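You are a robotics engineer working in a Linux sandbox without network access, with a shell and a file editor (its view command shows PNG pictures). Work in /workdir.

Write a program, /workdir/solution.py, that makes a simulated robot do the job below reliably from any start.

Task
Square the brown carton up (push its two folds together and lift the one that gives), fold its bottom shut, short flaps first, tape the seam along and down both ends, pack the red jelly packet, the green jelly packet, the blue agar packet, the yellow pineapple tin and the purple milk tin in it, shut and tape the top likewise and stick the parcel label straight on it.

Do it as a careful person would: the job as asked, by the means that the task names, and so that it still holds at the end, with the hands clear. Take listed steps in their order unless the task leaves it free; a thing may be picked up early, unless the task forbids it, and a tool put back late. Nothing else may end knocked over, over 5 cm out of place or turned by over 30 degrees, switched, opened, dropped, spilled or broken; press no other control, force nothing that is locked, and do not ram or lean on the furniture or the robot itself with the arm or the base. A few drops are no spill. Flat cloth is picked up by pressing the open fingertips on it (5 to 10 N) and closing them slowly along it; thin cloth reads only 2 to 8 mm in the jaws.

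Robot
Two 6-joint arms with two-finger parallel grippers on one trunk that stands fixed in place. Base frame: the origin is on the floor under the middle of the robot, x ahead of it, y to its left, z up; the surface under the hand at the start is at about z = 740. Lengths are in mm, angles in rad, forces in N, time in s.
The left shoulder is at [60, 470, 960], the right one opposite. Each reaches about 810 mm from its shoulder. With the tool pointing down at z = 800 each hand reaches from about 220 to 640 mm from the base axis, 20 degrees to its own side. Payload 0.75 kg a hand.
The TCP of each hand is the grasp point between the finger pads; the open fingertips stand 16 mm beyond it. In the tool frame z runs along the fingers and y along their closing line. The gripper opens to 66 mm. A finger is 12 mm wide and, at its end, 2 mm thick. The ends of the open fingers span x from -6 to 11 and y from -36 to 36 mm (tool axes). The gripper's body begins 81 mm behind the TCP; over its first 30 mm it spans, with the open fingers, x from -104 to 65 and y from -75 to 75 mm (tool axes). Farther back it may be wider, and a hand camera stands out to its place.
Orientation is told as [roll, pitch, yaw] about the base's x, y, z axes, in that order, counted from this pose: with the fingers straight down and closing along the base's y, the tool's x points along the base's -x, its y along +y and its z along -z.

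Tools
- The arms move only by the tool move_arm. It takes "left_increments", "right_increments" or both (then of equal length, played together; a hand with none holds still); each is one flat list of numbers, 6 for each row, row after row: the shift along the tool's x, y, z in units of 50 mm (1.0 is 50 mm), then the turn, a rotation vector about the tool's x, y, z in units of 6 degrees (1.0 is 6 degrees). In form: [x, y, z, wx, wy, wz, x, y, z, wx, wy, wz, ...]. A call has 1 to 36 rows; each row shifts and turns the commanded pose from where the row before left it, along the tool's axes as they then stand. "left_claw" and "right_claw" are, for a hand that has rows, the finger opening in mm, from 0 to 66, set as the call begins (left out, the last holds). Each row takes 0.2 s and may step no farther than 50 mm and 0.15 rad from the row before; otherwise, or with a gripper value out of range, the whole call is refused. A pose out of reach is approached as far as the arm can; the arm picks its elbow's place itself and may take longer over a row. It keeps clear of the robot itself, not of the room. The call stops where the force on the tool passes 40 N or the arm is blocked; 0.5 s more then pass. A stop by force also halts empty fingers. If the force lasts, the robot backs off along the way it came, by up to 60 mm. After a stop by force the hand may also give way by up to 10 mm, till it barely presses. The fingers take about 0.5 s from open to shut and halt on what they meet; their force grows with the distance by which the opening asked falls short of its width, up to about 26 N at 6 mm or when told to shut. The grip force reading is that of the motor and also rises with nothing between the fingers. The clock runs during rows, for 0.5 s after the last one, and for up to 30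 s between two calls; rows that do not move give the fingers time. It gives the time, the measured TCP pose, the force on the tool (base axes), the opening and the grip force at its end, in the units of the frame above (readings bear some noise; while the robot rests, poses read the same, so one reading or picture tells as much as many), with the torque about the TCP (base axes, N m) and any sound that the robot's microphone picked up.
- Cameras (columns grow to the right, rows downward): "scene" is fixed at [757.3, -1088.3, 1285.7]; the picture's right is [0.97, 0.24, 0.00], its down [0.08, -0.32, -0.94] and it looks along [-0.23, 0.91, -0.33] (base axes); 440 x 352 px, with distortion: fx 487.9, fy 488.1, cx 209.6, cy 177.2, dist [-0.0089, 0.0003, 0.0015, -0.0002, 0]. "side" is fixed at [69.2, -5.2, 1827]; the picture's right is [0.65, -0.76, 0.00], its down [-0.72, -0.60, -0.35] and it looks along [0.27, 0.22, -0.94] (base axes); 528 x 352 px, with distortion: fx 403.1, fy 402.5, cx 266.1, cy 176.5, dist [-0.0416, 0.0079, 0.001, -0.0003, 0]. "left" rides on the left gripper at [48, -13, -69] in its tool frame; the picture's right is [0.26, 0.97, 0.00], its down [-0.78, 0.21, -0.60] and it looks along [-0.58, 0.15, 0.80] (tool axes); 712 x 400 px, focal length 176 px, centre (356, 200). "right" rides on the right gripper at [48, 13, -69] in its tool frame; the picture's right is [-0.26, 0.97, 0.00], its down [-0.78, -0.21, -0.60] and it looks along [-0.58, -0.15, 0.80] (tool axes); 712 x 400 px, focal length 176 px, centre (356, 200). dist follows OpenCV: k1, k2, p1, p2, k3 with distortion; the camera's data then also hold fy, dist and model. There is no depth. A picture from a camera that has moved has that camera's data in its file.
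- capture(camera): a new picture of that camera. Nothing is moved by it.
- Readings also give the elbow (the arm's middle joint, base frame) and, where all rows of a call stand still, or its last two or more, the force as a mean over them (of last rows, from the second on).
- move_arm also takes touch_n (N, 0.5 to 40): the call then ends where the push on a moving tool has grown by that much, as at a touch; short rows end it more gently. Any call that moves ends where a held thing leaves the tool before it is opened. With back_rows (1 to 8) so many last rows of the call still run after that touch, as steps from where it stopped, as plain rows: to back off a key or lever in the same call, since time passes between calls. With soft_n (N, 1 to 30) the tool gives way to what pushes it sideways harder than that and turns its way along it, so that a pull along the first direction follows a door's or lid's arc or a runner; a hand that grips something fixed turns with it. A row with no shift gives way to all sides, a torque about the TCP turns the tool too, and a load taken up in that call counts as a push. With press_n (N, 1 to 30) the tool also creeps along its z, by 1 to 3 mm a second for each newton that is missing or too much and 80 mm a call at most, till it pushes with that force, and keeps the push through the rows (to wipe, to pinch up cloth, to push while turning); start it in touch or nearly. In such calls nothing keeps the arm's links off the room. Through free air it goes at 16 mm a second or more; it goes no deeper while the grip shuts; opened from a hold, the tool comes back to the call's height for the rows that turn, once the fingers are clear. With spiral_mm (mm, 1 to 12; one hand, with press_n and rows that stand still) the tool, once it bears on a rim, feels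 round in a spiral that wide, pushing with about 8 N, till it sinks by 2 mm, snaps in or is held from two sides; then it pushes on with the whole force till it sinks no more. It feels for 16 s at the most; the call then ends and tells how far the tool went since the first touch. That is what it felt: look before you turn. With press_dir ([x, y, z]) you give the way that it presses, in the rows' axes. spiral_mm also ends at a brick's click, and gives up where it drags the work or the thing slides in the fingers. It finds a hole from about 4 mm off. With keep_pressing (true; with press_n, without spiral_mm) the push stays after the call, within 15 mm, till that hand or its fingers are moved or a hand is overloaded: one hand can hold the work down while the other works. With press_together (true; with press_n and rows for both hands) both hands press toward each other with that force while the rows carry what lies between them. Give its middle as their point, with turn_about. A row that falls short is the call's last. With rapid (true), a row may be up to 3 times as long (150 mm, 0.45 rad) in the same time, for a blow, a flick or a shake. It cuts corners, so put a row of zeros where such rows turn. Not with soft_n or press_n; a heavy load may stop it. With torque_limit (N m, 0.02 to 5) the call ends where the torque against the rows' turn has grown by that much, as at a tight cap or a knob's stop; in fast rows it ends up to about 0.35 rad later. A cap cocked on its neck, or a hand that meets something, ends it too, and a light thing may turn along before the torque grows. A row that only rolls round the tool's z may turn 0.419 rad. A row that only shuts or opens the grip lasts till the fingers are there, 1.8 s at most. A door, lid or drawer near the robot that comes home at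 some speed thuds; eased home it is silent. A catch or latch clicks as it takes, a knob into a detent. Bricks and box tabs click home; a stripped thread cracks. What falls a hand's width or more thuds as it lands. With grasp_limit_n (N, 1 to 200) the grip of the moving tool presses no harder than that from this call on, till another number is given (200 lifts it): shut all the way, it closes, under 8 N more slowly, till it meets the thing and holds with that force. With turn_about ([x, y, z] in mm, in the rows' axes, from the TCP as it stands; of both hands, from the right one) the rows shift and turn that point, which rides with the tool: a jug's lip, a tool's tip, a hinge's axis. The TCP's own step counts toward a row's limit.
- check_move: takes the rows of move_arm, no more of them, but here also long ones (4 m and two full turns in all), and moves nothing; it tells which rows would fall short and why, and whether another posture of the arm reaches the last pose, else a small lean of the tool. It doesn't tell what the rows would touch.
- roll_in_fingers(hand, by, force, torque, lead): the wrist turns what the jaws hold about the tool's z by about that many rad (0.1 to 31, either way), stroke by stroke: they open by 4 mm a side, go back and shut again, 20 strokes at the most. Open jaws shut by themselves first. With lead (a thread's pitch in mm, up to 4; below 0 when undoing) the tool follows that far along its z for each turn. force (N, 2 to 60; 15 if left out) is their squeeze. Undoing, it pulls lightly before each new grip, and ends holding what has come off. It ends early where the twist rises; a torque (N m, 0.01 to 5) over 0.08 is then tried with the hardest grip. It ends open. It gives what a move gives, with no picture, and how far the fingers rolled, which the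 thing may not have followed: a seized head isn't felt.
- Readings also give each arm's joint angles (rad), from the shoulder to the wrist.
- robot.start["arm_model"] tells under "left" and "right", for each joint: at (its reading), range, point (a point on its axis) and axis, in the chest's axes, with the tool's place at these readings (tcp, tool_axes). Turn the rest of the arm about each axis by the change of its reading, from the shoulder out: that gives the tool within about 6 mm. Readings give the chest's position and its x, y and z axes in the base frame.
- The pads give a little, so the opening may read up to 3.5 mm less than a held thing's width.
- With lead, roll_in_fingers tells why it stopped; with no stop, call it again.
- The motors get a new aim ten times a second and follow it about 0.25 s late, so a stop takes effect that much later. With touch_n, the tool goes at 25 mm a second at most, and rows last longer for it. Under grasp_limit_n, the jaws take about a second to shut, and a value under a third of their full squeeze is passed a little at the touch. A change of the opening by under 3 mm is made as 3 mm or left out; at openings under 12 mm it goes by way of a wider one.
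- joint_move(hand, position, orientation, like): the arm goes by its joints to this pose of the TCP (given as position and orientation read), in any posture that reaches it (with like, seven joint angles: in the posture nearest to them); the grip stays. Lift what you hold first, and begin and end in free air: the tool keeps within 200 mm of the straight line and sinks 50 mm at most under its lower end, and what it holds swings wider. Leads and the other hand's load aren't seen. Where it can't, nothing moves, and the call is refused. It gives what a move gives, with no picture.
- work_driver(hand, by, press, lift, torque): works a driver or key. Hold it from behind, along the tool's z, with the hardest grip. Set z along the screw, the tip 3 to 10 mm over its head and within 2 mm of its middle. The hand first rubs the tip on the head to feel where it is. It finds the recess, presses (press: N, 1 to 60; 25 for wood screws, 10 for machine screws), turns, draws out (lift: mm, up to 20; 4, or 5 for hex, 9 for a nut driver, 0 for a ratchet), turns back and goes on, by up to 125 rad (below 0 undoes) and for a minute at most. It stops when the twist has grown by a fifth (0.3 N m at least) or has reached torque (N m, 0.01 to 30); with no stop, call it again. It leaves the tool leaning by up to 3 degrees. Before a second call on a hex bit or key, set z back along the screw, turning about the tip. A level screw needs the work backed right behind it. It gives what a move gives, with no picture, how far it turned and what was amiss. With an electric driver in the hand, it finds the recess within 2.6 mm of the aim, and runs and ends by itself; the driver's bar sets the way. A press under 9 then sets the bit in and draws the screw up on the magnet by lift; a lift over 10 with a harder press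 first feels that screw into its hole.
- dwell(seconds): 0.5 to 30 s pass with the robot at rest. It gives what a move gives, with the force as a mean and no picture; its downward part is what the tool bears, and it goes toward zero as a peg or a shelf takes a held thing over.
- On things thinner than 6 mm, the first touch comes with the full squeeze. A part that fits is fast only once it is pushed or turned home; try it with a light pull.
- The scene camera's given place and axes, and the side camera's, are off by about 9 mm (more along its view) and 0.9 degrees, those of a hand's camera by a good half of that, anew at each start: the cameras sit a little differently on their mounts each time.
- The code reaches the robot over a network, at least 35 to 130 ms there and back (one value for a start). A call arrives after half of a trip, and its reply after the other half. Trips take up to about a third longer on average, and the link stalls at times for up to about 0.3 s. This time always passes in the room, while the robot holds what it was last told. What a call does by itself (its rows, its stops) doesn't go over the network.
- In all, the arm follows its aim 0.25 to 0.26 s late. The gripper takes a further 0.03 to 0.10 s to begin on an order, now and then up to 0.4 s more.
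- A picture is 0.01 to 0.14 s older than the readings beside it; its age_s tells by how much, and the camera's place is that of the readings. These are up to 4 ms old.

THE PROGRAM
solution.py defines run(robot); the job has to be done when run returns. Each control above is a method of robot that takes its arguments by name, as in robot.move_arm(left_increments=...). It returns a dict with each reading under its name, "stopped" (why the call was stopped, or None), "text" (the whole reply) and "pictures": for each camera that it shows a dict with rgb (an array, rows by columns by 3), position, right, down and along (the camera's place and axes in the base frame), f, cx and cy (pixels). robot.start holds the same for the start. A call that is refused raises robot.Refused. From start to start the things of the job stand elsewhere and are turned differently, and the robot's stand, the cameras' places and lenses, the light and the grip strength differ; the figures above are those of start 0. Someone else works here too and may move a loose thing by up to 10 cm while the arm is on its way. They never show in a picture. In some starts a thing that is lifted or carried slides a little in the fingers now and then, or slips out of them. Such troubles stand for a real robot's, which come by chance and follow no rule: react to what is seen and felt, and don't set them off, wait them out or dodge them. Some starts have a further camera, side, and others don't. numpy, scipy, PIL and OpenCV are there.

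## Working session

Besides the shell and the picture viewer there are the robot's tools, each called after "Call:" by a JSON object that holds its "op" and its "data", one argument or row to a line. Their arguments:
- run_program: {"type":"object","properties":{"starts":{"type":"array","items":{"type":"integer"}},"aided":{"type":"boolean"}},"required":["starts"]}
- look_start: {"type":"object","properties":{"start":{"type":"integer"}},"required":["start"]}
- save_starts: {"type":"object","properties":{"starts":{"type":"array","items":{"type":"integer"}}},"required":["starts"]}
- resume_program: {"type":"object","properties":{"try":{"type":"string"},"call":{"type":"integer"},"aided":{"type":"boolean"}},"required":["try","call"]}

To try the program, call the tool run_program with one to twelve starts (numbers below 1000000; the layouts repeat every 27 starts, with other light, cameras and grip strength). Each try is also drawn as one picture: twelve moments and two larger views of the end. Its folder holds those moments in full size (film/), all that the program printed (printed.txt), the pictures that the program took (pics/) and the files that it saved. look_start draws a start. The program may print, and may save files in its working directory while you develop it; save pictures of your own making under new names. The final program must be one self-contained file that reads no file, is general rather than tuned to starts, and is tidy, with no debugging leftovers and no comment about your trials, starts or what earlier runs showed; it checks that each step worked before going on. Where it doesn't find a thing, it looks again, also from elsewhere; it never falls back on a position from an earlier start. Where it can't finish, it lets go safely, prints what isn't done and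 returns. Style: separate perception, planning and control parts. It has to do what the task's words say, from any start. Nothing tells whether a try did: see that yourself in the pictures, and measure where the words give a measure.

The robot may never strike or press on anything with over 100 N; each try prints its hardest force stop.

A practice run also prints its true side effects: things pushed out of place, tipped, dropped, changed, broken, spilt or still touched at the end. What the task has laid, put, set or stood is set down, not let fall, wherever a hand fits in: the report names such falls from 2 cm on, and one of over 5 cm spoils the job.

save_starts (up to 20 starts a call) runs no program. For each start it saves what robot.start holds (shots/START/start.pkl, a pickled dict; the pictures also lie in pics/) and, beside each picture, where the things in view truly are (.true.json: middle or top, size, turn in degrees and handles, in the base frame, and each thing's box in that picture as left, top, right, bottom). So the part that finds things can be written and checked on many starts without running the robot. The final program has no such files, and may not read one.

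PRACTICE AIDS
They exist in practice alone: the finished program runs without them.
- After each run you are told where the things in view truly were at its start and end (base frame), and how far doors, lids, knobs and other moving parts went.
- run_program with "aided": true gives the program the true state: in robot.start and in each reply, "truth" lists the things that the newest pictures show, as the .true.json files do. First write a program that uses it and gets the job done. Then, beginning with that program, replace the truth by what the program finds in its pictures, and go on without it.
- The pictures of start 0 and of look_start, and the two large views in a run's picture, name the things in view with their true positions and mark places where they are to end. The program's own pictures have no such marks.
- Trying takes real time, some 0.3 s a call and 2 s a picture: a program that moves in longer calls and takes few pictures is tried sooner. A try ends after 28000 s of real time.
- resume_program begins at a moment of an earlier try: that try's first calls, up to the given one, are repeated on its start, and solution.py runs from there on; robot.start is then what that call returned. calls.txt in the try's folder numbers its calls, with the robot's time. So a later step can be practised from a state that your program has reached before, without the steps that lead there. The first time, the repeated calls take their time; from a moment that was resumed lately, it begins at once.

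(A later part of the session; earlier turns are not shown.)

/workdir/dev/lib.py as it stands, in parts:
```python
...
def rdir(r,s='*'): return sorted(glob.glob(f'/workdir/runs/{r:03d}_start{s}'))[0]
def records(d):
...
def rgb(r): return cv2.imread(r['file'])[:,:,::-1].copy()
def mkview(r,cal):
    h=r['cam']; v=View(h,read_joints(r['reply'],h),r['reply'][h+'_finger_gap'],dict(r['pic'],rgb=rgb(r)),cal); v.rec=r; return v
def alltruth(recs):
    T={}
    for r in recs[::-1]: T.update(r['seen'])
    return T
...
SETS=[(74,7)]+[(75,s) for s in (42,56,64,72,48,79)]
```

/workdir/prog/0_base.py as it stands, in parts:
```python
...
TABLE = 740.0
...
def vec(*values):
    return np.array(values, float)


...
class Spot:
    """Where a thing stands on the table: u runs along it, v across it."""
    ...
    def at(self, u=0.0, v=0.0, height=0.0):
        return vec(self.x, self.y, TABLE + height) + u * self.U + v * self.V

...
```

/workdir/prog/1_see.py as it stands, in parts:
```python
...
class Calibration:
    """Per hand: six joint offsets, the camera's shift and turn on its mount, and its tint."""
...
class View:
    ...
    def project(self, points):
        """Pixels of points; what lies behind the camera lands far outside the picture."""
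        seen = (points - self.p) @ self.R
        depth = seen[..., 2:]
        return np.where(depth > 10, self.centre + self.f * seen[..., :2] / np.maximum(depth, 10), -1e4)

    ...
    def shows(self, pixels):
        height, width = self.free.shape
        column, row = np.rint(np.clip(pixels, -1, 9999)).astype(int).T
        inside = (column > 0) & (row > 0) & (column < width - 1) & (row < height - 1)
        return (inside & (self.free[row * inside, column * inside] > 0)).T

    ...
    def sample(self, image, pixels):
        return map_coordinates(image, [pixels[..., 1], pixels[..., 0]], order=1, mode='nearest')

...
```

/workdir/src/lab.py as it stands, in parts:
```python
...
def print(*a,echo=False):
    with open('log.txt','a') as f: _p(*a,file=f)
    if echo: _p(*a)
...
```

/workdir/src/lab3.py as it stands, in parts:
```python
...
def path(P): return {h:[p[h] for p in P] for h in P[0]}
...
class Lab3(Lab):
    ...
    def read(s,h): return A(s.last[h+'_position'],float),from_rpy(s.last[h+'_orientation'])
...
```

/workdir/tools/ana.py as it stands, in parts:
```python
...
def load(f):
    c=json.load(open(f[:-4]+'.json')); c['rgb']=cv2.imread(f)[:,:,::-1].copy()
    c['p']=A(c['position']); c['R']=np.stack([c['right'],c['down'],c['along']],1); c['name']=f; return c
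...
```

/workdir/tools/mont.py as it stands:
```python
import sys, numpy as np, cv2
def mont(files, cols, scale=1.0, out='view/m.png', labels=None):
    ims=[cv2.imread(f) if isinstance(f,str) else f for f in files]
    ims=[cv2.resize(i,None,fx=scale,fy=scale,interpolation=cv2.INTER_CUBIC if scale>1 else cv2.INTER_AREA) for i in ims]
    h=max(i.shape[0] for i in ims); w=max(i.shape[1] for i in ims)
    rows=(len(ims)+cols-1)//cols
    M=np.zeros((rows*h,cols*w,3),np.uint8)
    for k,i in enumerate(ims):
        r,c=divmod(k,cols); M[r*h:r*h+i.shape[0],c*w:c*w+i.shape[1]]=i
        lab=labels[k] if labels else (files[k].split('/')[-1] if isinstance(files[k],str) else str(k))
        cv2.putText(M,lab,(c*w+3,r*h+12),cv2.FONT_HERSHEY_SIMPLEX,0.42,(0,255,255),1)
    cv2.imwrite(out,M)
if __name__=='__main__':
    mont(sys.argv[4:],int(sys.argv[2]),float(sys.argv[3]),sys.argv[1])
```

```bash
cd /workdir && cat exp/p2.py exp/p3.py exp/p4.py exp/p6.py exp/l2.py exp/l3.py; cat exp/e2.py exp/e4.py exp/e8.py; sed -n '/^def run/,$p' runs/008_start7/solution.py 2>/dev/null | head -30
```

```text
DRY=False
def job(robot):
    L=resume(robot,61,199)
    C=A([403.5,2,0.]); yaw=-47; U,V=box(yaw)
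    T={'red':(299,198,-99,30,50),'green':(414,221,-92,30,50),'blue':(407,323,-88,24,42),'yellow':(320,332,-90,36,52),'purple':(369,-496,70,34,48)}
    cells=[('purple','right',-4,15,25,0,743.5),('red','left',60,29,28,15,747),('green','left',60,-29,28,-15,747),('blue','left',-64,-26,8,-8,747),('yellow','left',-68,28,8,15,747)]
    for n,h,u,v,tilt,lean,floor in cells:
        x,y,az,H,W=T[n]; R=aim(az,tilt); p=A([x,y,740+H-1.])
        L.move(**{h:[(L.des[h][0]*[1,1,0]+1000*Z,L.des[h][1]),(p+200*Z,R),(p+45*Z,R)],h+'_claw':66},step=40,turn=.14)
        L.move(**{h:(p,R)},step=12); L.claw(h,0,n=7,grasp_limit_n=10); L.load[h]=1
        Q=rv(lean*D*U)@aim(yaw+(90 if h=='right' else 0),tilt); mid=R.T@A([0,0,1-H/2])
        q=C+u*U+v*V+(floor+H/2+W/2*np.sin(abs(lean)*D)+5)*Z-Q@mid
        L.move(**{h:[(p+30*Z,R),(p*[1,1,0]+950*Z,R),(q*[1,1,0]+950*Z,Q),(q+50*Z,Q)]},step=30,turn=.12)
        L.move(**{h:(q,Q)},step=10); L.look('scene',h)
        L.load[h]=0; L.claw(h,W+6,n=3)
        L.move(**{h:[(q-30*Q[:,2],Q),(q*[1,1,0]+950*Z,Q)]},step=20); L.look(h)
        print([(k[:6],B@(A(t['centre'])-C),t['yaw'],t['tilt']) for k,t in L.seen.items() if 'packet' in k or ' tin' in k for B in [A([U,V,Z])] if np.linalg.norm((A(t['centre'])-C)[:2])<120])
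        if h=='right': L.move(right=((350,-300,1000),aim(40,10)))
DRY=False
def job(robot):
    L=resume(robot,63,250)
    C=A([403,0.5,0.]); yaw=-48; U,V=box(yaw)
    L.move(left=((300,200,1000),aim(-60,20)))
    T={'purple':(305,-537,-30,34,48)}
    for n,h,u,v,tilt,lean,floor in [('purple','right',-6,15,0,15,743.5)]:
        x,y,az,H,W=T[n]; R=aim(az,tilt); p=A([x,y,740+H-1.])
        L.move(**{h:[(p+200*Z,R),(p+45*Z,R)],h+'_claw':66},step=40,turn=.14)
        L.move(**{h:(p,R)},step=12); L.claw(h,0,n=7,grasp_limit_n=10); L.load[h]=1
        Q=rv(lean*D*U)@aim(yaw,tilt); mid=R.T@A([0,0,1-H/2])
        q=C+u*U+v*V+(floor+H/2+W/2*np.sin(abs(lean)*D)+5)*Z-Q@mid
        L.move(**{h:[(p+30*Z,R),(p*[1,1,0]+950*Z,R),(q*[1,1,0]+950*Z,Q),(q+50*Z,Q)]},step=30,turn=.12)
        L.move(**{h:(q,Q)},step=10)
        L.load[h]=0; L.claw(h,W+6,n=3)
        L.move(**{h:[(q-30*Q[:,2],Q),(q*[1,1,0]+950*Z,Q)]},step=20); L.look(h)
        print([(k[:6],B@(A(t['centre'])-C),t['yaw'],t['tilt']) for k,t in L.seen.items() if 'packet' in k or ' tin' in k for B in [A([U,V,Z])] if np.linalg.norm((A(t['centre'])-C)[:2])<120])
    def tip(u,v,z,az,tilt,F=(0,0,0)): R=aim(az,tilt); return (C+u*U+v*V+z*Z-R@A([0,0,16]),R,F[0]*U+F[1]*V+F[2]*Z)
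    rs=lambda u,z,v=-35:tip(u-33,v,z,yaw+90,22)
    ls=lambda u,z,tilt=45:tip(-u,25,z,-90,tilt)
    L.move(left=[ls(200,950,35),ls(195,850)],right=[rs(195,950),rs(190,852)],left_claw=4,right_claw=66); L.look('scene')
    def arc(ph,r,t): c,s=np.cos(ph*D),np.sin(ph*D); return 107-r*s+t*c,828+r*c+t*s
    L.move(left=[ls(*arc(ph,60,6)) for ph in (-60,-45,-30,-15,0)],right=[rs(*x) for x in ((176,852),(162,866),(146,878),(128,885),(109,888))],step=10); L.look('scene')
    L.move(left=[ls(*arc(ph,r,6)) for ph,r in ((20,58),(40,54),(60,48),(80,42),(100,38))],right=[rs(*arc(ph,60,2)) for ph in (5,10,15,20,25)],step=10); L.look('scene')
    L.move(right=[rs(*arc(ph,62,2)) for ph in (45,65,85)]+[rs(33,833),rs(33,824)],step=10); L.look('scene','right')
    L.move(left=[ls(72,880),ls(120,950),tip(-30,170,950,-90,45),tip(0,165,855,-90,45)],step=20); L.look('scene','right')
    def arl(ph,r,t): c,s=np.cos(ph*D),np.sin(ph*D); return 76.5-r*s+t*c,831+r*c+t*s
    def lt(ph): f=np.interp(ph,[-60,0,88],[0,3,6]); return tip(-10,*arl(ph,55,7),-90,45,(0,-f*np.cos(ph*D),-f*np.sin(ph*D)))
    L.move(left=[lt(ph) for ph in (-60,-45,-30,-15,0,15,30)],step=8); L.look('scene')
    L.move(left=[lt(ph) for ph in (50,70,90)],step=8); L.look('scene','right')
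    L.move(right=[rs(33,900),tip(20,-170,950,90,45),tip(0,-165,855,90,45)],step=20); L.look('scene')
    def rt(ph): f=np.interp(ph,[-60,0,88],[0,3,6]); v,z=arl(ph,55,7); return tip(10,-v,z,90,45,(0,f*np.cos(ph*D),-f*np.sin(ph*D)))
    L.move(right=[rt(ph) for ph in (-60,-45,-30,-15,0,15,30,50,70,90)],right_claw=4,step=8); L.look('scene')
    L.wait(4)
    L.move(left=[tip(-10,30,875,-90,45),tip(-30,30,925,-90,45)],right=[tip(10,-30,875,90,45),tip(60,-120,945,90,45)],step=10); L.look('scene')
    L.move(left=tip(40,0,910,-90,45),left_claw=62)
    L.move(left=[tip(40,0,875,-90,45,(0,0,-3)),tip(40,0,837,-90,45,(0,0,-15))],step=6); L.look('scene','left')
DRY=False
def job(robot):
    L=resume(robot,64,259)
    def where(yaw0=-47):
        L.look('scene')
        if DRY: return A([403,0,0.]),yaw0,*box(yaw0)
        t=L.truth['brown carton']; U,V=box(t['yaw']); C=A([*t['centre'][:2],0])-76.5*V; print(C,t['yaw']); return C,t['yaw'],U,V
    C,yaw,U,V=where()
    def tip(u,v,z,az,tilt,F=(0,0,0),lean=0): R=rv(lean*D*V)@aim(az,tilt); return (C+u*U+v*V+z*Z-R@A([0,0,16]),R,F[0]*U+F[1]*V+F[2]*Z)
    def arc(ph,r,t,hinge=107,z=828): c,s=np.cos(ph*D),np.sin(ph*D); return hinge-r*s+t*c,z+r*c+t*s
    def sf(u,z,F=(0,0)): return {h:tip(-s*u,0,z,-s*90,50,(s*F[0],0,F[1])) for h,s in (('left',1),('right',-1))}
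    L.move(**path([sf(190,950),sf(195,848)]),left_claw=4,right_claw=4)
    def sa(ph,r): f=np.interp(ph,[-60,0,90],[0,1.5,2]); return sf(*arc(ph,r,6),(f*np.cos(ph*D),-f*np.sin(ph*D)))
    L.move(**path([sa(ph,62) for ph in (-65,-45,-30,-15,0)]),step=10); L.look('scene')
    L.move(**path([sa(ph,r) for ph,r in ((20,60),(40,56),(60,52),(80,48),(100,46),(112,44))]),step=10); L.look('scene'); L.wait(2)
    L.move(left=sa(97,40)['left'],right=[sf(66,840)['right'],sf(80,900)['right']],step=15); C,yaw,U,V=where()
    rs=lambda u,z,v=-35:tip(u-33,v,z,yaw+90,22)
    L.move(right=[rs(60,900),rs(52,865)],right_claw=66); L.look('right')
    L.move(right=[rs(46,845),rs(35,832),rs(33,824)],step=8); L.look('scene','right')
    L.move(left=[sf(75,850)['left'],sf(110,930)['left'],tip(-30,170,950,-90,45),tip(0,165,855,-90,45)],step=20); L.look('scene','right')
    def lt(ph): f=np.interp(ph,[-60,0,88],[0,2.5,6]); return tip(-10,*arc(ph,55,7,76.5,831),-90,45,(0,-f*np.cos(ph*D),-f*np.sin(ph*D)))
    L.move(left=[lt(ph) for ph in (-60,-45,-30,-15,0,15,30)],step=8); L.look('scene')
    L.move(left=[lt(ph) for ph in (50,70,90)]+[(*lt(90)[:2],-14*Z)],step=8); L.look('scene','right')
    L.move(right=[rs(33,900),tip(20,-170,950,90,45)],step=20)
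    L.move(right=tip(0,-165,855,90,45),right_claw=4); L.look('scene')
    def rt(ph): f=np.interp(ph,[-60,0,88],[0,2.5,6]); v,z=arc(ph,55,7,76.5,831); return tip(10,-v,z,90,45,(0,f*np.cos(ph*D),-f*np.sin(ph*D)))
    L.move(right=[rt(ph) for ph in (-60,-45,-30,-15,0,15,30,50,70,90)],step=8); L.look('scene')
    L.wait(4)
    L.move(left=[tip(-10,30,875,-90,45),tip(-30,30,925,-90,45)],right=[tip(10,-30,875,90,45),tip(60,-120,945,90,45)],step=10); C,yaw,U,V=where()
    L.move(left=tip(40,0,910,-90,45),left_claw=62)
    L.move(left=[tip(40,0,875,-90,45,(0,0,-3)),tip(40,0,837,-90,45,(0,0,-15))],step=6); L.look('scene','left')
DRY=False
def job(robot):
    L=resume(robot,66,295)
    def where(yaw0=-47):
        L.look('scene')
        if DRY: return A([414,13,0.]),yaw0,*box(yaw0)
        t=L.truth['brown carton']; U,V=box(t['yaw']); C=A([*t['centre'][:2],0])-76.5*V; print(C,t['yaw']); return C,t['yaw'],U,V
    C,yaw,U,V=where()
    def tip(u,v,z,az,tilt,F=(0,0)): R=aim(az,tilt); return (C+u*U+v*V+z*Z-R@A([0,0,16]),R,F[0]*V+F[1]*Z)
    L.move(left=[tip(0,0,925,-90,40),tip(30,0,915,-66,28)],left_claw=66,hold=3)
    L.move(left=[tip(30,0,880,-66,28,(0,-2)),tip(30,0,842,-66,28,(0,-8))],step=6)
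    L.move(left=[tip(30,0,841,-90,35,(0,-6)),tip(30,0,841,-108,50,(0,-6)),tip(30,0,839,-108,50,(0,-16))],step=6,turn=.06); C,yaw,U,V=where()
    a,b=box(11); G=A([464,-347,740.])-17*b
    def piv(x,z,pitch,d=13): R=aim(11,pitch); return (G+x*a+z*Z-R@A([0,0,d]),R)
    L.move(right=[piv(60,200,0,0),piv(60,80,0,0)],right_claw=55)
    L.move(right=piv(60,21,0,0),step=10); L.claw('right',0,n=8,grasp_limit_n=200)
    L.load['right']=2
    L.move(right=[piv(-153+211*np.cos(t*D)-13*np.sin(t*D),211*np.sin(t*D)+17*np.cos(t*D),max(0,t-45),3) for t in (15,30,45,60,75,90)],step=15)
    L.load['right']=4
    L.move(right=[piv(-100,260,45,3)]); RO,beta=gunpose(L)
    at,lk=stroke(L,C,yaw,beta,RO); dz=-75
    L.move(right=[at(-150,900,0,v=-140),at(-150,800,0,v=-60),at(-140,852+dz,0,v=-4)])
    L.move(left=[tip(30,0,914+dz,-114,55,(0,-18))],turn=.04)
    L.move(right=at(-123,852+dz,0,v=-4),step=5)
    L.move(right=at(-121,852+dz,-3,fu=11,v=-7),step=5,hold=3); lk('scene')
    L.move(right=[at(-121,903+dz,0,fu=11,v=-7)],step=6); lk('scene')
    L.move(right=[at(-122,905+dz,5,fu=2),at(-122,930+dz,8,fu=1),at(-97,930+dz,8)],step=6); lk('scene')
    L.move(right=[at(-97,921+dz,8,fz=-14)],step=4,hold=2); lk('scene')
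    L.move(right=at(-70,921+dz,8,fz=-13,fu=2.5),step=7)
    L.move(left=[tip(30,0,918+dz,-114,55),tip(30,15,960+dz,-114,55),tip(-10,110,1000+dz,-100,55)],step=10); lk('scene')
    L.move(right=at(0,921+dz,15,fz=-13,fu=2.5),step=7); lk('scene')
    L.move(right=at(96,921+dz,45,fz=-9,fu=2.5),step=7); lk('scene')
    L.move(left=[tip(-35,0,970+dz,-75,45),tip(-35,0,925+dz,-75,45)],step=15)
    L.move(left=[tip(-35,0,914+dz,-75,45,(0,-4)),tip(-35,0,912+dz,-75,45,(0,-20))],step=4); lk('scene')
    L.move(right=[at(100,922+dz,58,fu=3),at(138,922+dz,62,fu=3),at(138,898+dz,66,fu=1,fz=-2)],step=5); lk('scene')
    L.move(right=[at(121,896+dz,68,fu=-8,fz=-1)],step=5); lk('scene')
    L.move(right=at(121,851+dz,68,fu=-8,fz=-2),step=5); lk('scene')
    L.move(right=at(121,853+dz,34,fu=-5),step=5,turn=.05); lk('scene')
    L.move(right=[at(160,853+dz,40),at(200,950+dz,30,v=-100)],step=15); lk('scene')
    L.move(left=[tip(-35,0,918+dz,-75,45),tip(-35,0,980+dz,-75,45),tip(-150,0,990+dz,-60,35)],left_claw=66); lk('left','scene')
DRY=False
def job(robot):
    L=resume(robot,69,346); L.load['right']=4; L.com['right']=A([56,10,37.])
    G=A([460,-365,740.]); a,b=box(10); G=G-17*b
    def piv(x,z,pitch,d=-5): R=aim(10,pitch); return (G+x*a+z*Z-R@A([0,0,d]),R)
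    L.move(right=[piv(-141,260,53),piv(-141,232,53)])
    L.load['right']=2
    L.move(right=[piv(-141+211*np.cos(t*D),12+211*np.sin(t*D)+14*np.cos(t*D),max(0,t-37)) for t in (88,75,60,45,30,15,5,1)],step=15)
    L.load['right']=0
    L.claw('right',55,n=4); L.by('right',Z*60); gunpose(L)
    if not DRY:
        g=L.truth['red tape gun']; print(g); G=A([*g['centre'][:2],740])-17*b
    L.move(right=piv(90,33,0,13),step=10); L.claw('right',0,n=8,grasp_limit_n=200)
    L.load['right']=2
    L.move(right=[piv(-153+243*np.cos(t*D)+t*.6,243*np.sin(t*D)+20*np.cos(t*D),0,13) for t in (15,30,45,60,75)],step=15)
    L.load['right']=4
    G=A([460,-365,740.])-17*b
    L.move(right=[piv(0,275,0,13),piv(60,275,36,13)]); gunpose(L)
    L.load['right']=2
    L.move(right=[piv(153-243*np.cos(t*D)+25*np.sin(t*D),243*np.sin(t*D)+33*np.cos(t*D),36*(t/70)**2,13) for t in (68,55,40,25,12,0)],step=15); gunpose(L)
    L.load['right']=0
    L.claw('right',55,n=4); L.by('right',Z*150); gunpose(L)
    if not DRY: print(L.truth['red tape gun'])
    c=A([583,287,815.]); e,f=box(-15); R=aim(-15,70,90)
    L.swing('left',c-120*e+35*Z,R,True,left_claw=24); L.look('left')
    L.move(left=(c-45*e-R@A([0,0,16])+2*Z,R),step=8); L.look('left','scene')
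    L.claw('left',0,n=8,grasp_limit_n=200); L.look('left','scene')
    L.by('left',-30*e+10*Z,step=5); L.look('left','scene')
    L.by('left',-70*e+30*Z,step=8); L.look('left','scene')
    print(L.truth.get('parcel label'))
    L.by('left',-20*e+60*Z,step=8); L.look('left','scene')
    print(L.truth.get('parcel label'))
DRY=False
def job(robot):
    L=resume(robot,71,378)
    C=A([414,11,0.]); yaw=-46; U,V=box(yaw); v=-32
    def lab(): 
        L.look('scene'); t=L.seen.get('parcel label')
        if t: d=A(t['centre'])-C; print('   label u %.1f v %.1f z %.1f'%(d@U,d@V,d[2]),t['yaw'],t['tilt'],t['foot_top_z'])
    def tip(u,z,tilt): R=aim(yaw,tilt,90); return (C+u*U+v*V+z*Z-R@A([0,0,16]),R)
    def rt(u,v,z,f=0): R=aim(60,20); return (C+u*U+v*V+z*Z-R@A([0,0,16]),R,-f*Z)
    L.move(left=[tip(-26,915,70)],right=[rt(120,-100,1000)],right_claw=0); lab(); L.look('left')
    L.move(left=[tip(-26,893,70)],step=5); lab()
    L.move(left=[tip(-32,875,68)],step=5); lab()
    L.move(left=[tip(-40,858,65)],step=5); lab()
    L.move(left=[tip(-44,841,62)],step=5); lab(); L.look('left')
    L.move(right=[rt(30,v,900),rt(30,v,845)]); L.move(right=rt(30,v,833,8),step=4); lab(); L.look('right')
    L.move(right=rt(5,v,833,8),step=4); lab()
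    L.move(left=[tip(-44,848,62)],left_claw=12,hold=3); lab(); L.look('left')
    L.move(left=[tip(-80,852,62)],step=5); lab()
    L.move(left=[tip(-130,900,62)],step=15); lab(); L.look('left')
    L.move(right=[rt(-52,v,833,8)],step=6); lab()
    L.move(right=[rt(-52,v,850),rt(0,v,950)],step=16); lab(); L.look('right')
def run(robot):
    L=resume(robot,8,5)
    yaw=-96.; O=A([440,-13,740.]); U=A([np.cos(yaw*D),np.sin(yaw*D),0]); W=A([0,0,1.]); V=np.cross(W,U)
    P=lambda u,v,w: O+u*U+v*V+w*W
    RL=aim(yaw,15); RR=aim(yaw+180,10)
    for d in (3,6,9):
        L.move(left=(P(-114+d,0,19),RL),right=(P(254-d,0,21),RR),step=4)
    L.look('left','right')
    for th in (6,12,20,35,50):
        t=th*D; c=150*np.cos(t); s=150*np.sin(t)
        L.move(left=(P(-105,0,19),aim(yaw,15+max(0,th-20))),right=(P(105+c-12,0,19+s),aim(yaw+180,10+th*.5)),step=6,tag=f'th{th}')
        L.look('scene')
    for th in (70,90,105):
        t=th*D; c=140*np.cos(t); s=140*np.sin(t)
        L.move(left=(P(-118,0,19),aim(yaw,45)),right=(P(105+c+5,0,s+15),aim(yaw+180,45)),step=8,tag=f'th{th}')
        L.look('scene')
    L.move(right=(P(180,0,160),aim(yaw+180,45)),step=5)
    L.look('scene','side')
    L.wait(5)
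    L.look('scene','side')
def run(robot):
    L=resume(robot,9,21)
    yaw=-96.; O=A([440,-13,740.]); U=A([np.cos(yaw*D),np.sin(yaw*D),0]); W=A([0,0,1.]); V=np.cross(W,U)
    P=lambda u,v,w: O+u*U+v*V+w*W
    p,R=L.des['right']; tip=p+R@A([-5,0,14])
    def at(tip,tilt): R=aim(yaw+180,tilt); return (tip-R@A([-5,0,14]),R)
    L.move(right=[at(tip,t) for t in (30,15,0)],turn=.06); L.look('scene')
    for th in (80,90,96):
        t=th*D
        L.move(right=at(P(105+135*np.cos(t)-8,0,135*np.sin(t)),0),step=6); L.look('scene')
    L.wait(10); L.look('scene')
    for th in (80,65,45):
        t=th*D
        L.move(right=at(P(105+135*np.cos(t)+8,0,135*np.sin(t)),0),step=6); L.look('scene')
    L.by('right',U*40); L.look('scene')
    L.wait(10); L.look('scene')
def run(robot):
    L=resume(robot,15,26)
    yaw=-96.; O=A([440,-13,740.]); U=A([np.cos(yaw*D),np.sin(yaw*D),0]); W=A([0,0,1.]); V=np.cross(W,U)
    P=lambda u,v,w: O+u*U+v*V+w*W
    def lt(u,w,tilt): R=aim(yaw,tilt); return (P(u,0,w)-R@A([-6,0,16]),R)
    def rt(u,w,tilt): R=aim(yaw+180,tilt); return (P(u,0,w)-R@A([-5,0,14]),R)
    for d in (8,18,30,40,46):
        L.move(left=lt(105-208*np.cos(d*D),12+208*np.sin(d*D),45+min(20,d)),right=rt(100,135,d*.7),step=8,tag=str(d)); L.look('scene')
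    L.move(left=lt(-30,160,65),step=4); L.look('scene')
    for u,w in ((-60,140),(-80,115),(-95,90),(-105,70),(-115,60),(-135,60)):
        L.move(left=lt(u,w,60),right=rt(103,130,30),step=5); L.look('scene')
    L.move(right=rt(140,140,30)); L.look('scene')
def run(robot):
    L=Lab2(robot)
    yaw=-96.; O=A([440,-13,740.]); U=A([np.cos(yaw*D),np.sin(yaw*D),0]); W=A([0,0,1.]); V=np.cross(W,U)
    P=lambda u,v,w: O+u*U+v*V+w*W
    RL=aim(yaw,15); RR=aim(yaw+180,10)
    L.jm('left',P(-130,0,160),RL); L.jm('right',P(272,0,160),RR)
    L.move(left=(P(-128,0,40),RL),right=(P(270,0,40),RR),left_claw=56,right_claw=56)
    L.move(left=(P(-128,0,19),RL),right=(P(270,0,21),RR),step=8)
    L.move(left=(P(-114,0,19),RL),right=(P(254,0,21),RR),step=4)
    L.look('left','right')
    for th in (6,12,20,35,50):
        t=th*D; c=150*np.cos(t); s=150*np.sin(t)
        L.move(left=(P(-114,0,19),aim(yaw,15+max(0,th-20))),right=(P(105+c-4,0,19+s),aim(yaw+180,10+th*.5)),step=6,tag=f'th{th}')
        L.look('scene')
    for th in (70,90,105):
        t=th*D; c=140*np.cos(t); s=140*np.sin(t)
        L.move(left=(P(-118,0,19),aim(yaw,50)),right=(P(105+c+12,0,s+15),aim(yaw+180,45)),step=8,tag=f'th{th}')
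        L.look('scene','side')
    L.move(right=(P(180,0,160),aim(yaw+180,45)),step=5)
    L.look('scene','side')
    L.wait(5)
    L.look('scene','side')
```

```bash
cd /workdir && cat > /tmp/t4.py <<'E'
exec(open('/workdir/dev/lib.py').read())
ims=[]
NAMES={'red':'red jelly packet','green':'green jelly packet','blue':'blue agar packet','yellow':'yellow pineapple tin','purple':'purple milk tin','label':'parcel label'}
for run,s in [SETS[i] for i in (1,4,6)]:
    R=records(rdir(run,s)); T=alltruth(R); cal=Calibration(); cal.__dict__=pickle.load(open(f'/tmp/cal{s}.pkl','rb'))
    for tag,n in NAMES.items():
        r=[r for r in R if r['tag']==tag]
        if not r: ims.append(np.zeros((240,240,3),np.uint8)); continue
        v=mkview(r[0],cal); u=v.project(vec(*T[n]['centre'])); k=80 if tag=='label' else 40
        im=cv2.getRectSubPix(v.rgb[:,:,::-1].astype(np.uint8),(2*k,2*k),tuple(u)); ims.append(cv2.resize(im,(240,240),interpolation=cv2.INTER_CUBIC))
mont(ims,6,1,'/workdir/view/a.png',['']*18)
for tag,n in list(NAMES.items())+[('gun','red tape gun')]:
  for run,s in SETS:
    R=records(rdir(run,s)); T=alltruth(R); cal=Calibration(); cal.__dict__=pickle.load(open(f'/tmp/cal{s}.pkl','rb'))
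    r=[r for r in R if r['tag']==tag]
    if not r: continue
    v=mkview(r[0],cal); t=T[n]; S=Spot(*t['centre'][:2],t['yaw']); H=t['foot_top_z'][1]-740
    pts=np.array([S.at(a,b,H) for a in range(-14,15,2) for b in range(-14,15,2)]) if tag!='gun' else np.array([S.at(a,b,45) for a in range(-120,-20,4) for b in range(-22,-11,2)])
    u=v.project(pts); c=np.stack([v.sample(v.chroma[...,i],u)-cal.tint[v.hand][i] for i in (0,1)]+[v.sample(v.bright,u)/cal.light[v.hand]],1)
    m=np.hypot(c[:,0],c[:,1]); c=c[m>=np.median(m)]
    print(tag if s==7 else '',np.median(c,0),end='')
  print()
E
python3 /tmp/t4.py
```

```text
red [ 0.93 -0.25  1.12] [ 0.68 -0.21  0.96] [ 0.84 -0.22  0.98] [ 0.81 -0.21  1.02] [ 0.68 -0.22  0.98] [ 0.99 -0.23  1.04] [ 0.81 -0.21  1.07]
green [-0.51  0.4   0.79] [-0.5   0.38  0.8 ] [-0.43  0.25  0.8 ] [-0.5   0.39  0.75] [-0.52  0.44  0.67] [-0.57  0.48  0.81] [-0.51  0.38  0.87]
blue [-0.25 -0.43  0.79] [-0.28 -0.44  0.71] [-0.18 -0.32  0.69] [-0.21 -0.37  0.65] [-0.22 -0.41  0.66] [-0.31 -0.47  0.72] [-0.26 -0.44  0.75]
yellow [0.18 0.92 1.1 ] [0.16 0.87 0.87] [0.13 0.61 0.8 ] [0.13 0.69 0.81] [0.11 0.64 0.71] [0.19 0.88 1.18] [0.15 0.78 0.98]
purple [ 0.5  -0.85  0.9 ] [ 0.34 -0.72  0.8 ] [ 0.28 -0.62  0.85] [ 0.3  -0.65  0.76] [ 0.25 -0.55  0.8 ] [ 0.37 -0.78  0.78] [ 0.34 -0.76  0.66]
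label [-0.07 -0.13  1.23] [-0.1  -0.15  0.92] [-0.12 -0.16  0.82] [-0.12 -0.16  0.91] [-0.12 -0.17  0.74] [-0.07 -0.14  1.23] [-0.1  -0.17  0.97]
gun [ 0.9  -0.05  1.16] [ 0.66 -0.1   0.95] [ 0.69 -0.08  0.98] [ 0.59 -0.08  0.96] [ 0.81 -0.12  0.63] [ 0.7  -0.11  1.  ] [ 0.67 -0.11  0.95]
```

View /workdir/view/a.png

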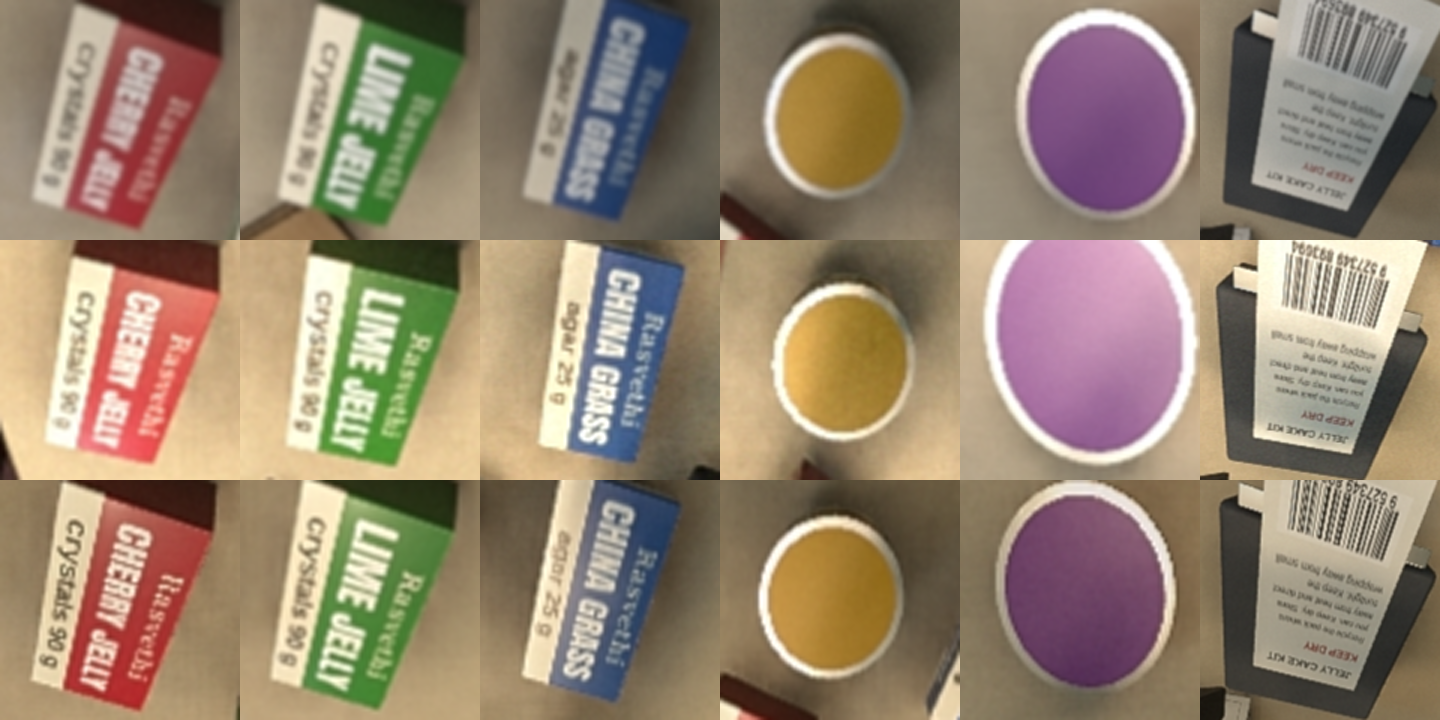

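```bash
cd /workdir && cat > /tmp/t5.py <<'E'
exec(open('/workdir/dev/lib.py').read())
ims=[]
run,s=SETS[0]
R=records(rdir(run,s)); T=alltruth(R); cal=Calibration(); cal.__dict__=pickle.load(open(f'/tmp/cal{s}.pkl','rb'))
t=T['red tape gun']; S=Spot(*t['centre'][:2],t['yaw']); print(t)
def ortho(v,h,k=2):
    us,vs=np.meshgrid(np.arange(-175,175,1/k),np.arange(80,-80,-1/k))
    P=S.at(0,0,h)+us[...,None]*S.U+vs[...,None]*S.V; u=v.project(P).astype(np.float32)
    im=cv2.remap(v.rgb[:,:,::-1].astype(np.uint8),u[...,0],u[...,1],cv2.INTER_CUBIC)
    for x in range(-150,151,50): cv2.line(im,((x+175)*k,0),((x+175)*k,160*k),(255,255,0),1)
    for y in range(-50,51,50): cv2.line(im,(0,(80-y)*k),(350*k,(80-y)*k),(255,255,0),1)
    return im
V=[mkview(r,cal) for r in R if r['tag']=='gun']
ims=[ortho(V[0],54),ortho(V[1],42)]
SV=[mkview(r,cal) for r in R if r['tag']=='survey' and r['cam']=='right']
for v in V+[SV[4],SV[8]]:
    u=v.project(S.at(0,0,29)); ims.append(cv2.resize(cv2.getRectSubPix(v.rgb[:,:,::-1].astype(np.uint8),(525,240),(u[0],max(120,u[1]))),(700,320),interpolation=cv2.INTER_CUBIC))
mont(ims,2,1,'/workdir/view/a.png',['']*6)
E
python3 /tmp/t5.py
```

```text
{'name': 'red tape gun', 'centre': [460.0, -365.0, 769.0], 'size': [307.0, 125.0, 58.0], 'yaw': 10.0, 'tilt': 0, 'foot_top_z': [740.0, 798.0], 'handles': [[371.0, -398.0, 769.0]]}
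```

View /workdir/view/a.png

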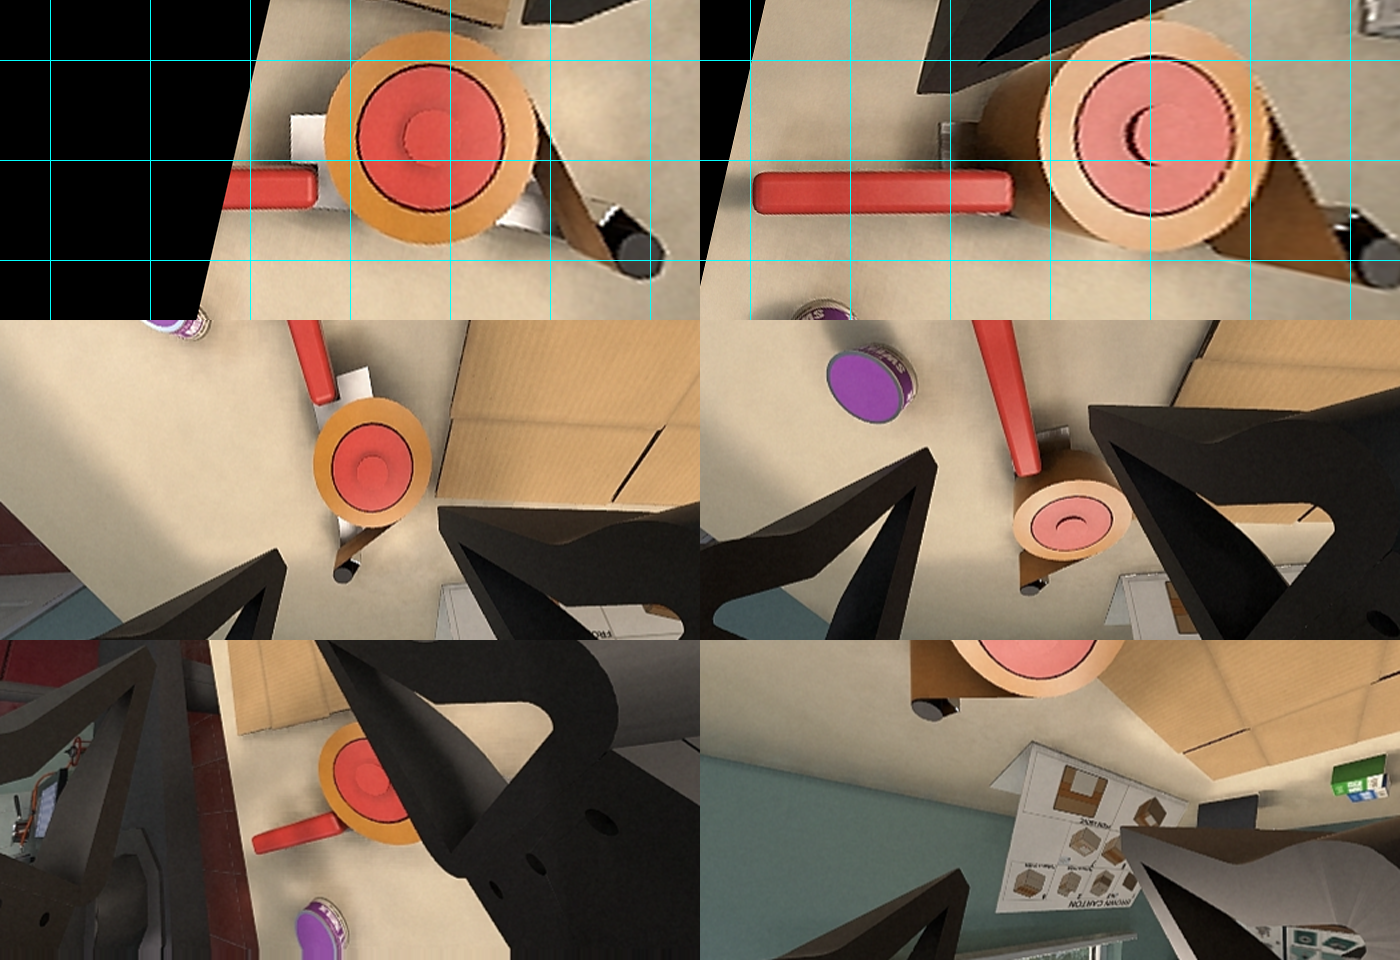

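```bash
cd /workdir && python3 - <<'E'
import json,glob,pickle
for s in range(27):
    T={}
    for f in glob.glob(f'shots/{s}/pics/*.true.json'):
        d=json.load(open(f)); d=d if isinstance(d,list) else d.get('things',d)
        for t in d: T[t['name']]=t
    def g(n,k=1):
        t=T.get(n); return '%4d,%4d%s'%(*t['centre'][:2],',%4d'%t['yaw'] if k else '') if t else ' '*(14 if k else 9)
    print('%2d'%s,'gun',g('red tape gun'),'P',g('purple milk tin',0),'C',g('brown carton'),'r',g('red jelly packet',0),'g',g('green jelly packet',0),'b',g('blue agar packet',0),'y',g('yellow pineapple tin',0),'L',g('parcel label'),'lf',g('carton leaflet',0),[n for n in T if not any(k in n for k in('carton','packet','tin','label','gun'))] or '')
E
```

```text
 0 gun  460,-165,  10 P  399,-297 C                r  320, 434 g  415, 393 b  442, 517 y  337, 554 L  558, 443,-109 lf           
 1 gun                P  373,-392 C  428,  71, -84 r  325, 339 g  415, 306 b  400, 415 y  330, 453 L  529, 343, -97 lf           
 2 gun  460,-215,  10 P  364,-342 C  465, 117, -72 r  325, 335 g  404, 353 b  434, 491 y  319, 475 L  514, 410, -91 lf           
 3 gun                P  443,-298 C  478, 160, -92 r  360, 413 g  450, 412 b  478, 533 y  376, 523 L  641, 482,-107 lf           
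 4 gun                P  370,-501 C  482, -19, -80 r  306, 181 g  397, 225 b  428, 332 y  312, 337 L  577, 294,-110 lf           
 5 gun                P  351,-435 C                r  342, 278 g  411, 265 b  434, 377 y  330, 401 L  560, 298,-104 lf           
 6 gun                P  379,-428 C  436,  23, -77 r  348, 277 g  415, 260 b  434, 402 y  314, 392 L  555, 304, -66 lf           
 7 gun                P  369,-496 C  440, -13, -96 r  299, 198 g  414, 221 b  407, 323 y  320, 332 L  583, 287,-105 lf           
 8 gun                P  383,-430 C  447,  39, -85 r  329, 239 g  412, 267 b  386, 404 y  304, 352 L  529, 260, -71 lf           
 9 gun  460,-315,  10 P  376,-450 C                r  331, 286 g  411, 271 b  436, 370 y  321, 373 L  526, 297,-101 lf           
10 gun                P  429,-482 C  519, -29, -87 r  349, 211 g  462, 190 b  470, 316 y  366, 337 L  574, 285,-112 lf           
11 gun  460,-165,  10 P  383,-297 C  468, 183, -89 r  332, 435 g  410, 397 b  422, 554 y  318, 554 L  529, 473,-103 lf           
12 gun                P  435,-427 C  483,  33, -91 r  393, 280 g  465, 260 b  460, 370 y  370, 399 L  596, 315,-115 lf           
13 gun  457,-167,   7 P  359,-288 C  436, 137,-117 r  330, 400 g  414, 395 b  437, 513 y  344, 551 L  538, 421, -88 lf           
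14 gun                P  453,-332 C  503, 132, -97 r  356, 375 g  440, 334 b  464, 470 y  394, 461 L  626, 399, -99 lf           
15 gun                P  359,-303 C  445, 183,-124 r  324, 436 g  408, 388 b  427, 555 y  338, 532 L  524, 481,-108 lf           
16 gun                P  347,-398 C                r  325, 286 g  406, 284 b  422, 434 y  304, 443 L  538, 374, -75 lf           
17 gun  460,-165,  10 P  347,-293 C  448, 169,-100 r  298, 417 g  392, 399 b  416, 523 y  336, 528 L  531, 457, -76 lf           
18 gun                P  423,-285 C  497, 183,-111 r  362, 437 g  448, 412 b  477, 529 y  351, 531 L  577, 463, -76 lf           
19 gun  460,-265,  10 P  395,-381 C                r  333, 326 g  413, 301 b  392, 436 y  299, 446 L  514, 364, -79 lf           
20 gun  460,-215,  10 P  403,-343 C  475, 131,-102 r  341, 387 g  415, 360 b  426, 471 y  315, 492 L  553, 422,-100 lf           
21 gun                P  362,-395 C  444,  29,-118 r  339, 282 g  414, 330 b  436, 435 y  335, 407 L  536, 391,-107 lf           
22 gun                P  398,-493 C  471, -35, -89 r  324, 194 g  403, 228 b  424, 354 y  310, 335 L  568, 245, -77 lf           
23 gun                P  405,-395 C  428,  70, -86 r  303, 331 g  401, 318 b  438, 423 y  339, 431 L  567, 344, -89 lf           
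24 gun                P  356,-336 C  448,  79,-119 r  298, 365 g  409, 339 b  414, 461 y  344, 492 L  555, 366, -66 lf           
25 gun                P  371,-487 C  473, -40, -86 r  308, 233 g  408, 226 b  388, 338 y  314, 324 L  558, 215, -97 lf           
26 gun                P  372,-446 C  476,  39,-102 r  331, 269 g  411, 234 b  408, 384 y  322, 401 L  550, 277,-119 lf           
```

```bash
cd /workdir && cat > /tmp/t6.py <<'E'
exec(open('/workdir/dev/lib.py').read())
ims=[]
for run,s in SETS[:6]:
    R=records(rdir(run,s)); cal=Calibration(); cal.__dict__=pickle.load(open(f'/tmp/cal{s}.pkl','rb'))
    V=[mkview(r,cal) for r in R if r['tag']=='survey']
    xs,ys=np.arange(950,150,-3.),np.arange(900,-900,-3.)
    P=np.stack([*np.meshgrid(xs,ys,indexing='ij'),np.full((len(xs),len(ys)),TABLE)],-1); st=[]
    for v in V:
        u=v.project(P); ok=v.shows(u); im=cv2.remap(v.rgb,u[...,0].astype(np.float32),u[...,1].astype(np.float32),cv2.INTER_LINEAR); im[~ok]=np.nan; st.append(im)
    im=np.nan_to_num(np.nanmedian(st,0))[:,:,::-1].astype(np.uint8).copy()
    for y in range(-800,801,200): cv2.line(im,((900-y)//3,0),((900-y)//3,400),(255,255,0) if y else (0,0,255),1)
    for x in range(300,901,200): cv2.line(im,(0,(950-x)//3),(700,(950-x)//3),(255,255,0),1)
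    ims.append(im)
mont(ims,2,1,'/workdir/view/a.png',[str(s) for _,s in SETS[:6]])
E
python3 /tmp/t6.py 2>/dev/null
```

```text
(no output)
```

View /workdir/view/a.png

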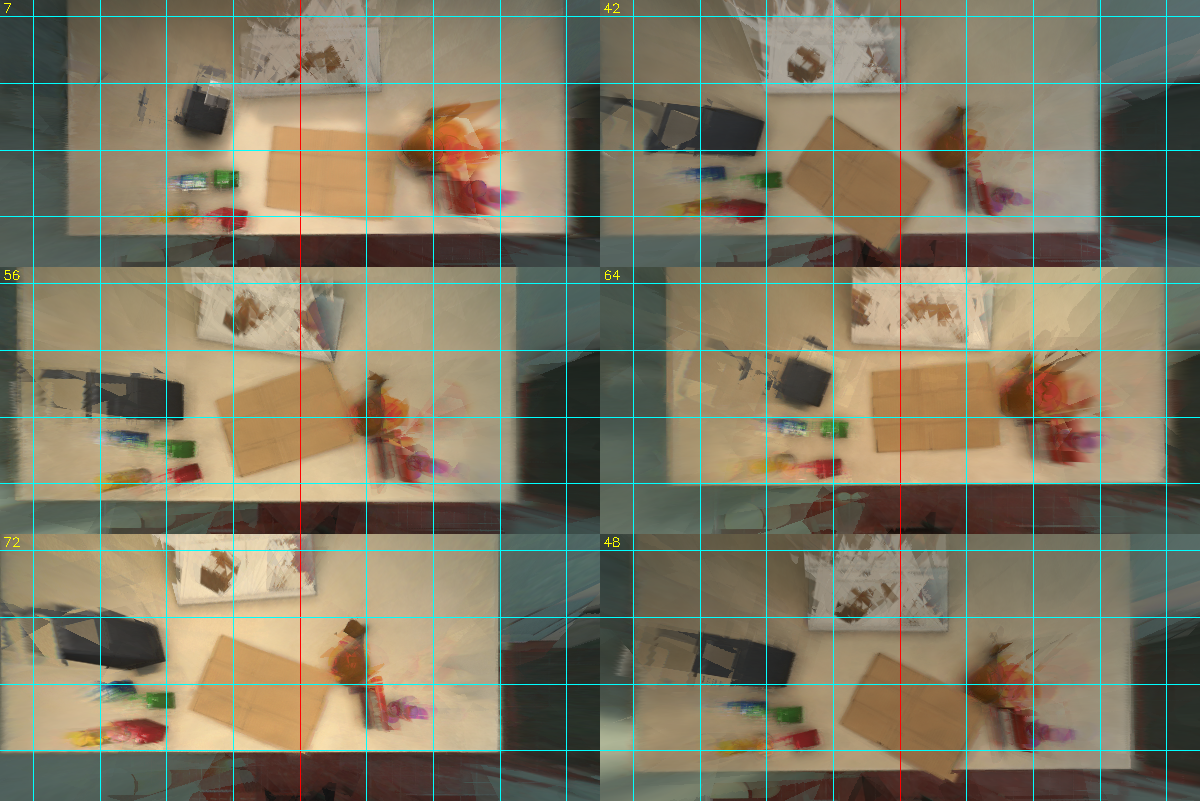

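```bash
cd /workdir && ls runs/04[0-4]_start7/pics/*right.png runs/06[6-9]_start7/pics/*right.png runs/07[0-3]_start7/pics/*right.png 2>/dev/null | head -20; python3 - <<'E'
import cv2,glob,sys
sys.path.insert(0,'/workdir/tools')
from mont import mont
fs=sorted(glob.glob('/workdir/runs/04[34]_start7/pics/*right.png'))
ims=[cv2.imread(f) for f in fs[-2:]]
for f in sorted(glob.glob('/workdir/runs/044_start7/pics/*scene.png'))[-3:-1]: ims.append(cv2.resize(cv2.imread(f)[60:300],(712,400)))
mont(ims,2,1,'/workdir/view/a.png',['']*4)
E
```

```text
runs/043_start7/pics/141_right.png
runs/044_start7/pics/144_right.png
runs/072_start7/pics/470_right.png
runs/072_start7/pics/485_right.png
runs/073_start7/pics/487_right.png
runs/073_start7/pics/491_right.png
runs/073_start7/pics/493_right.png
runs/073_start7/pics/495_right.png
```

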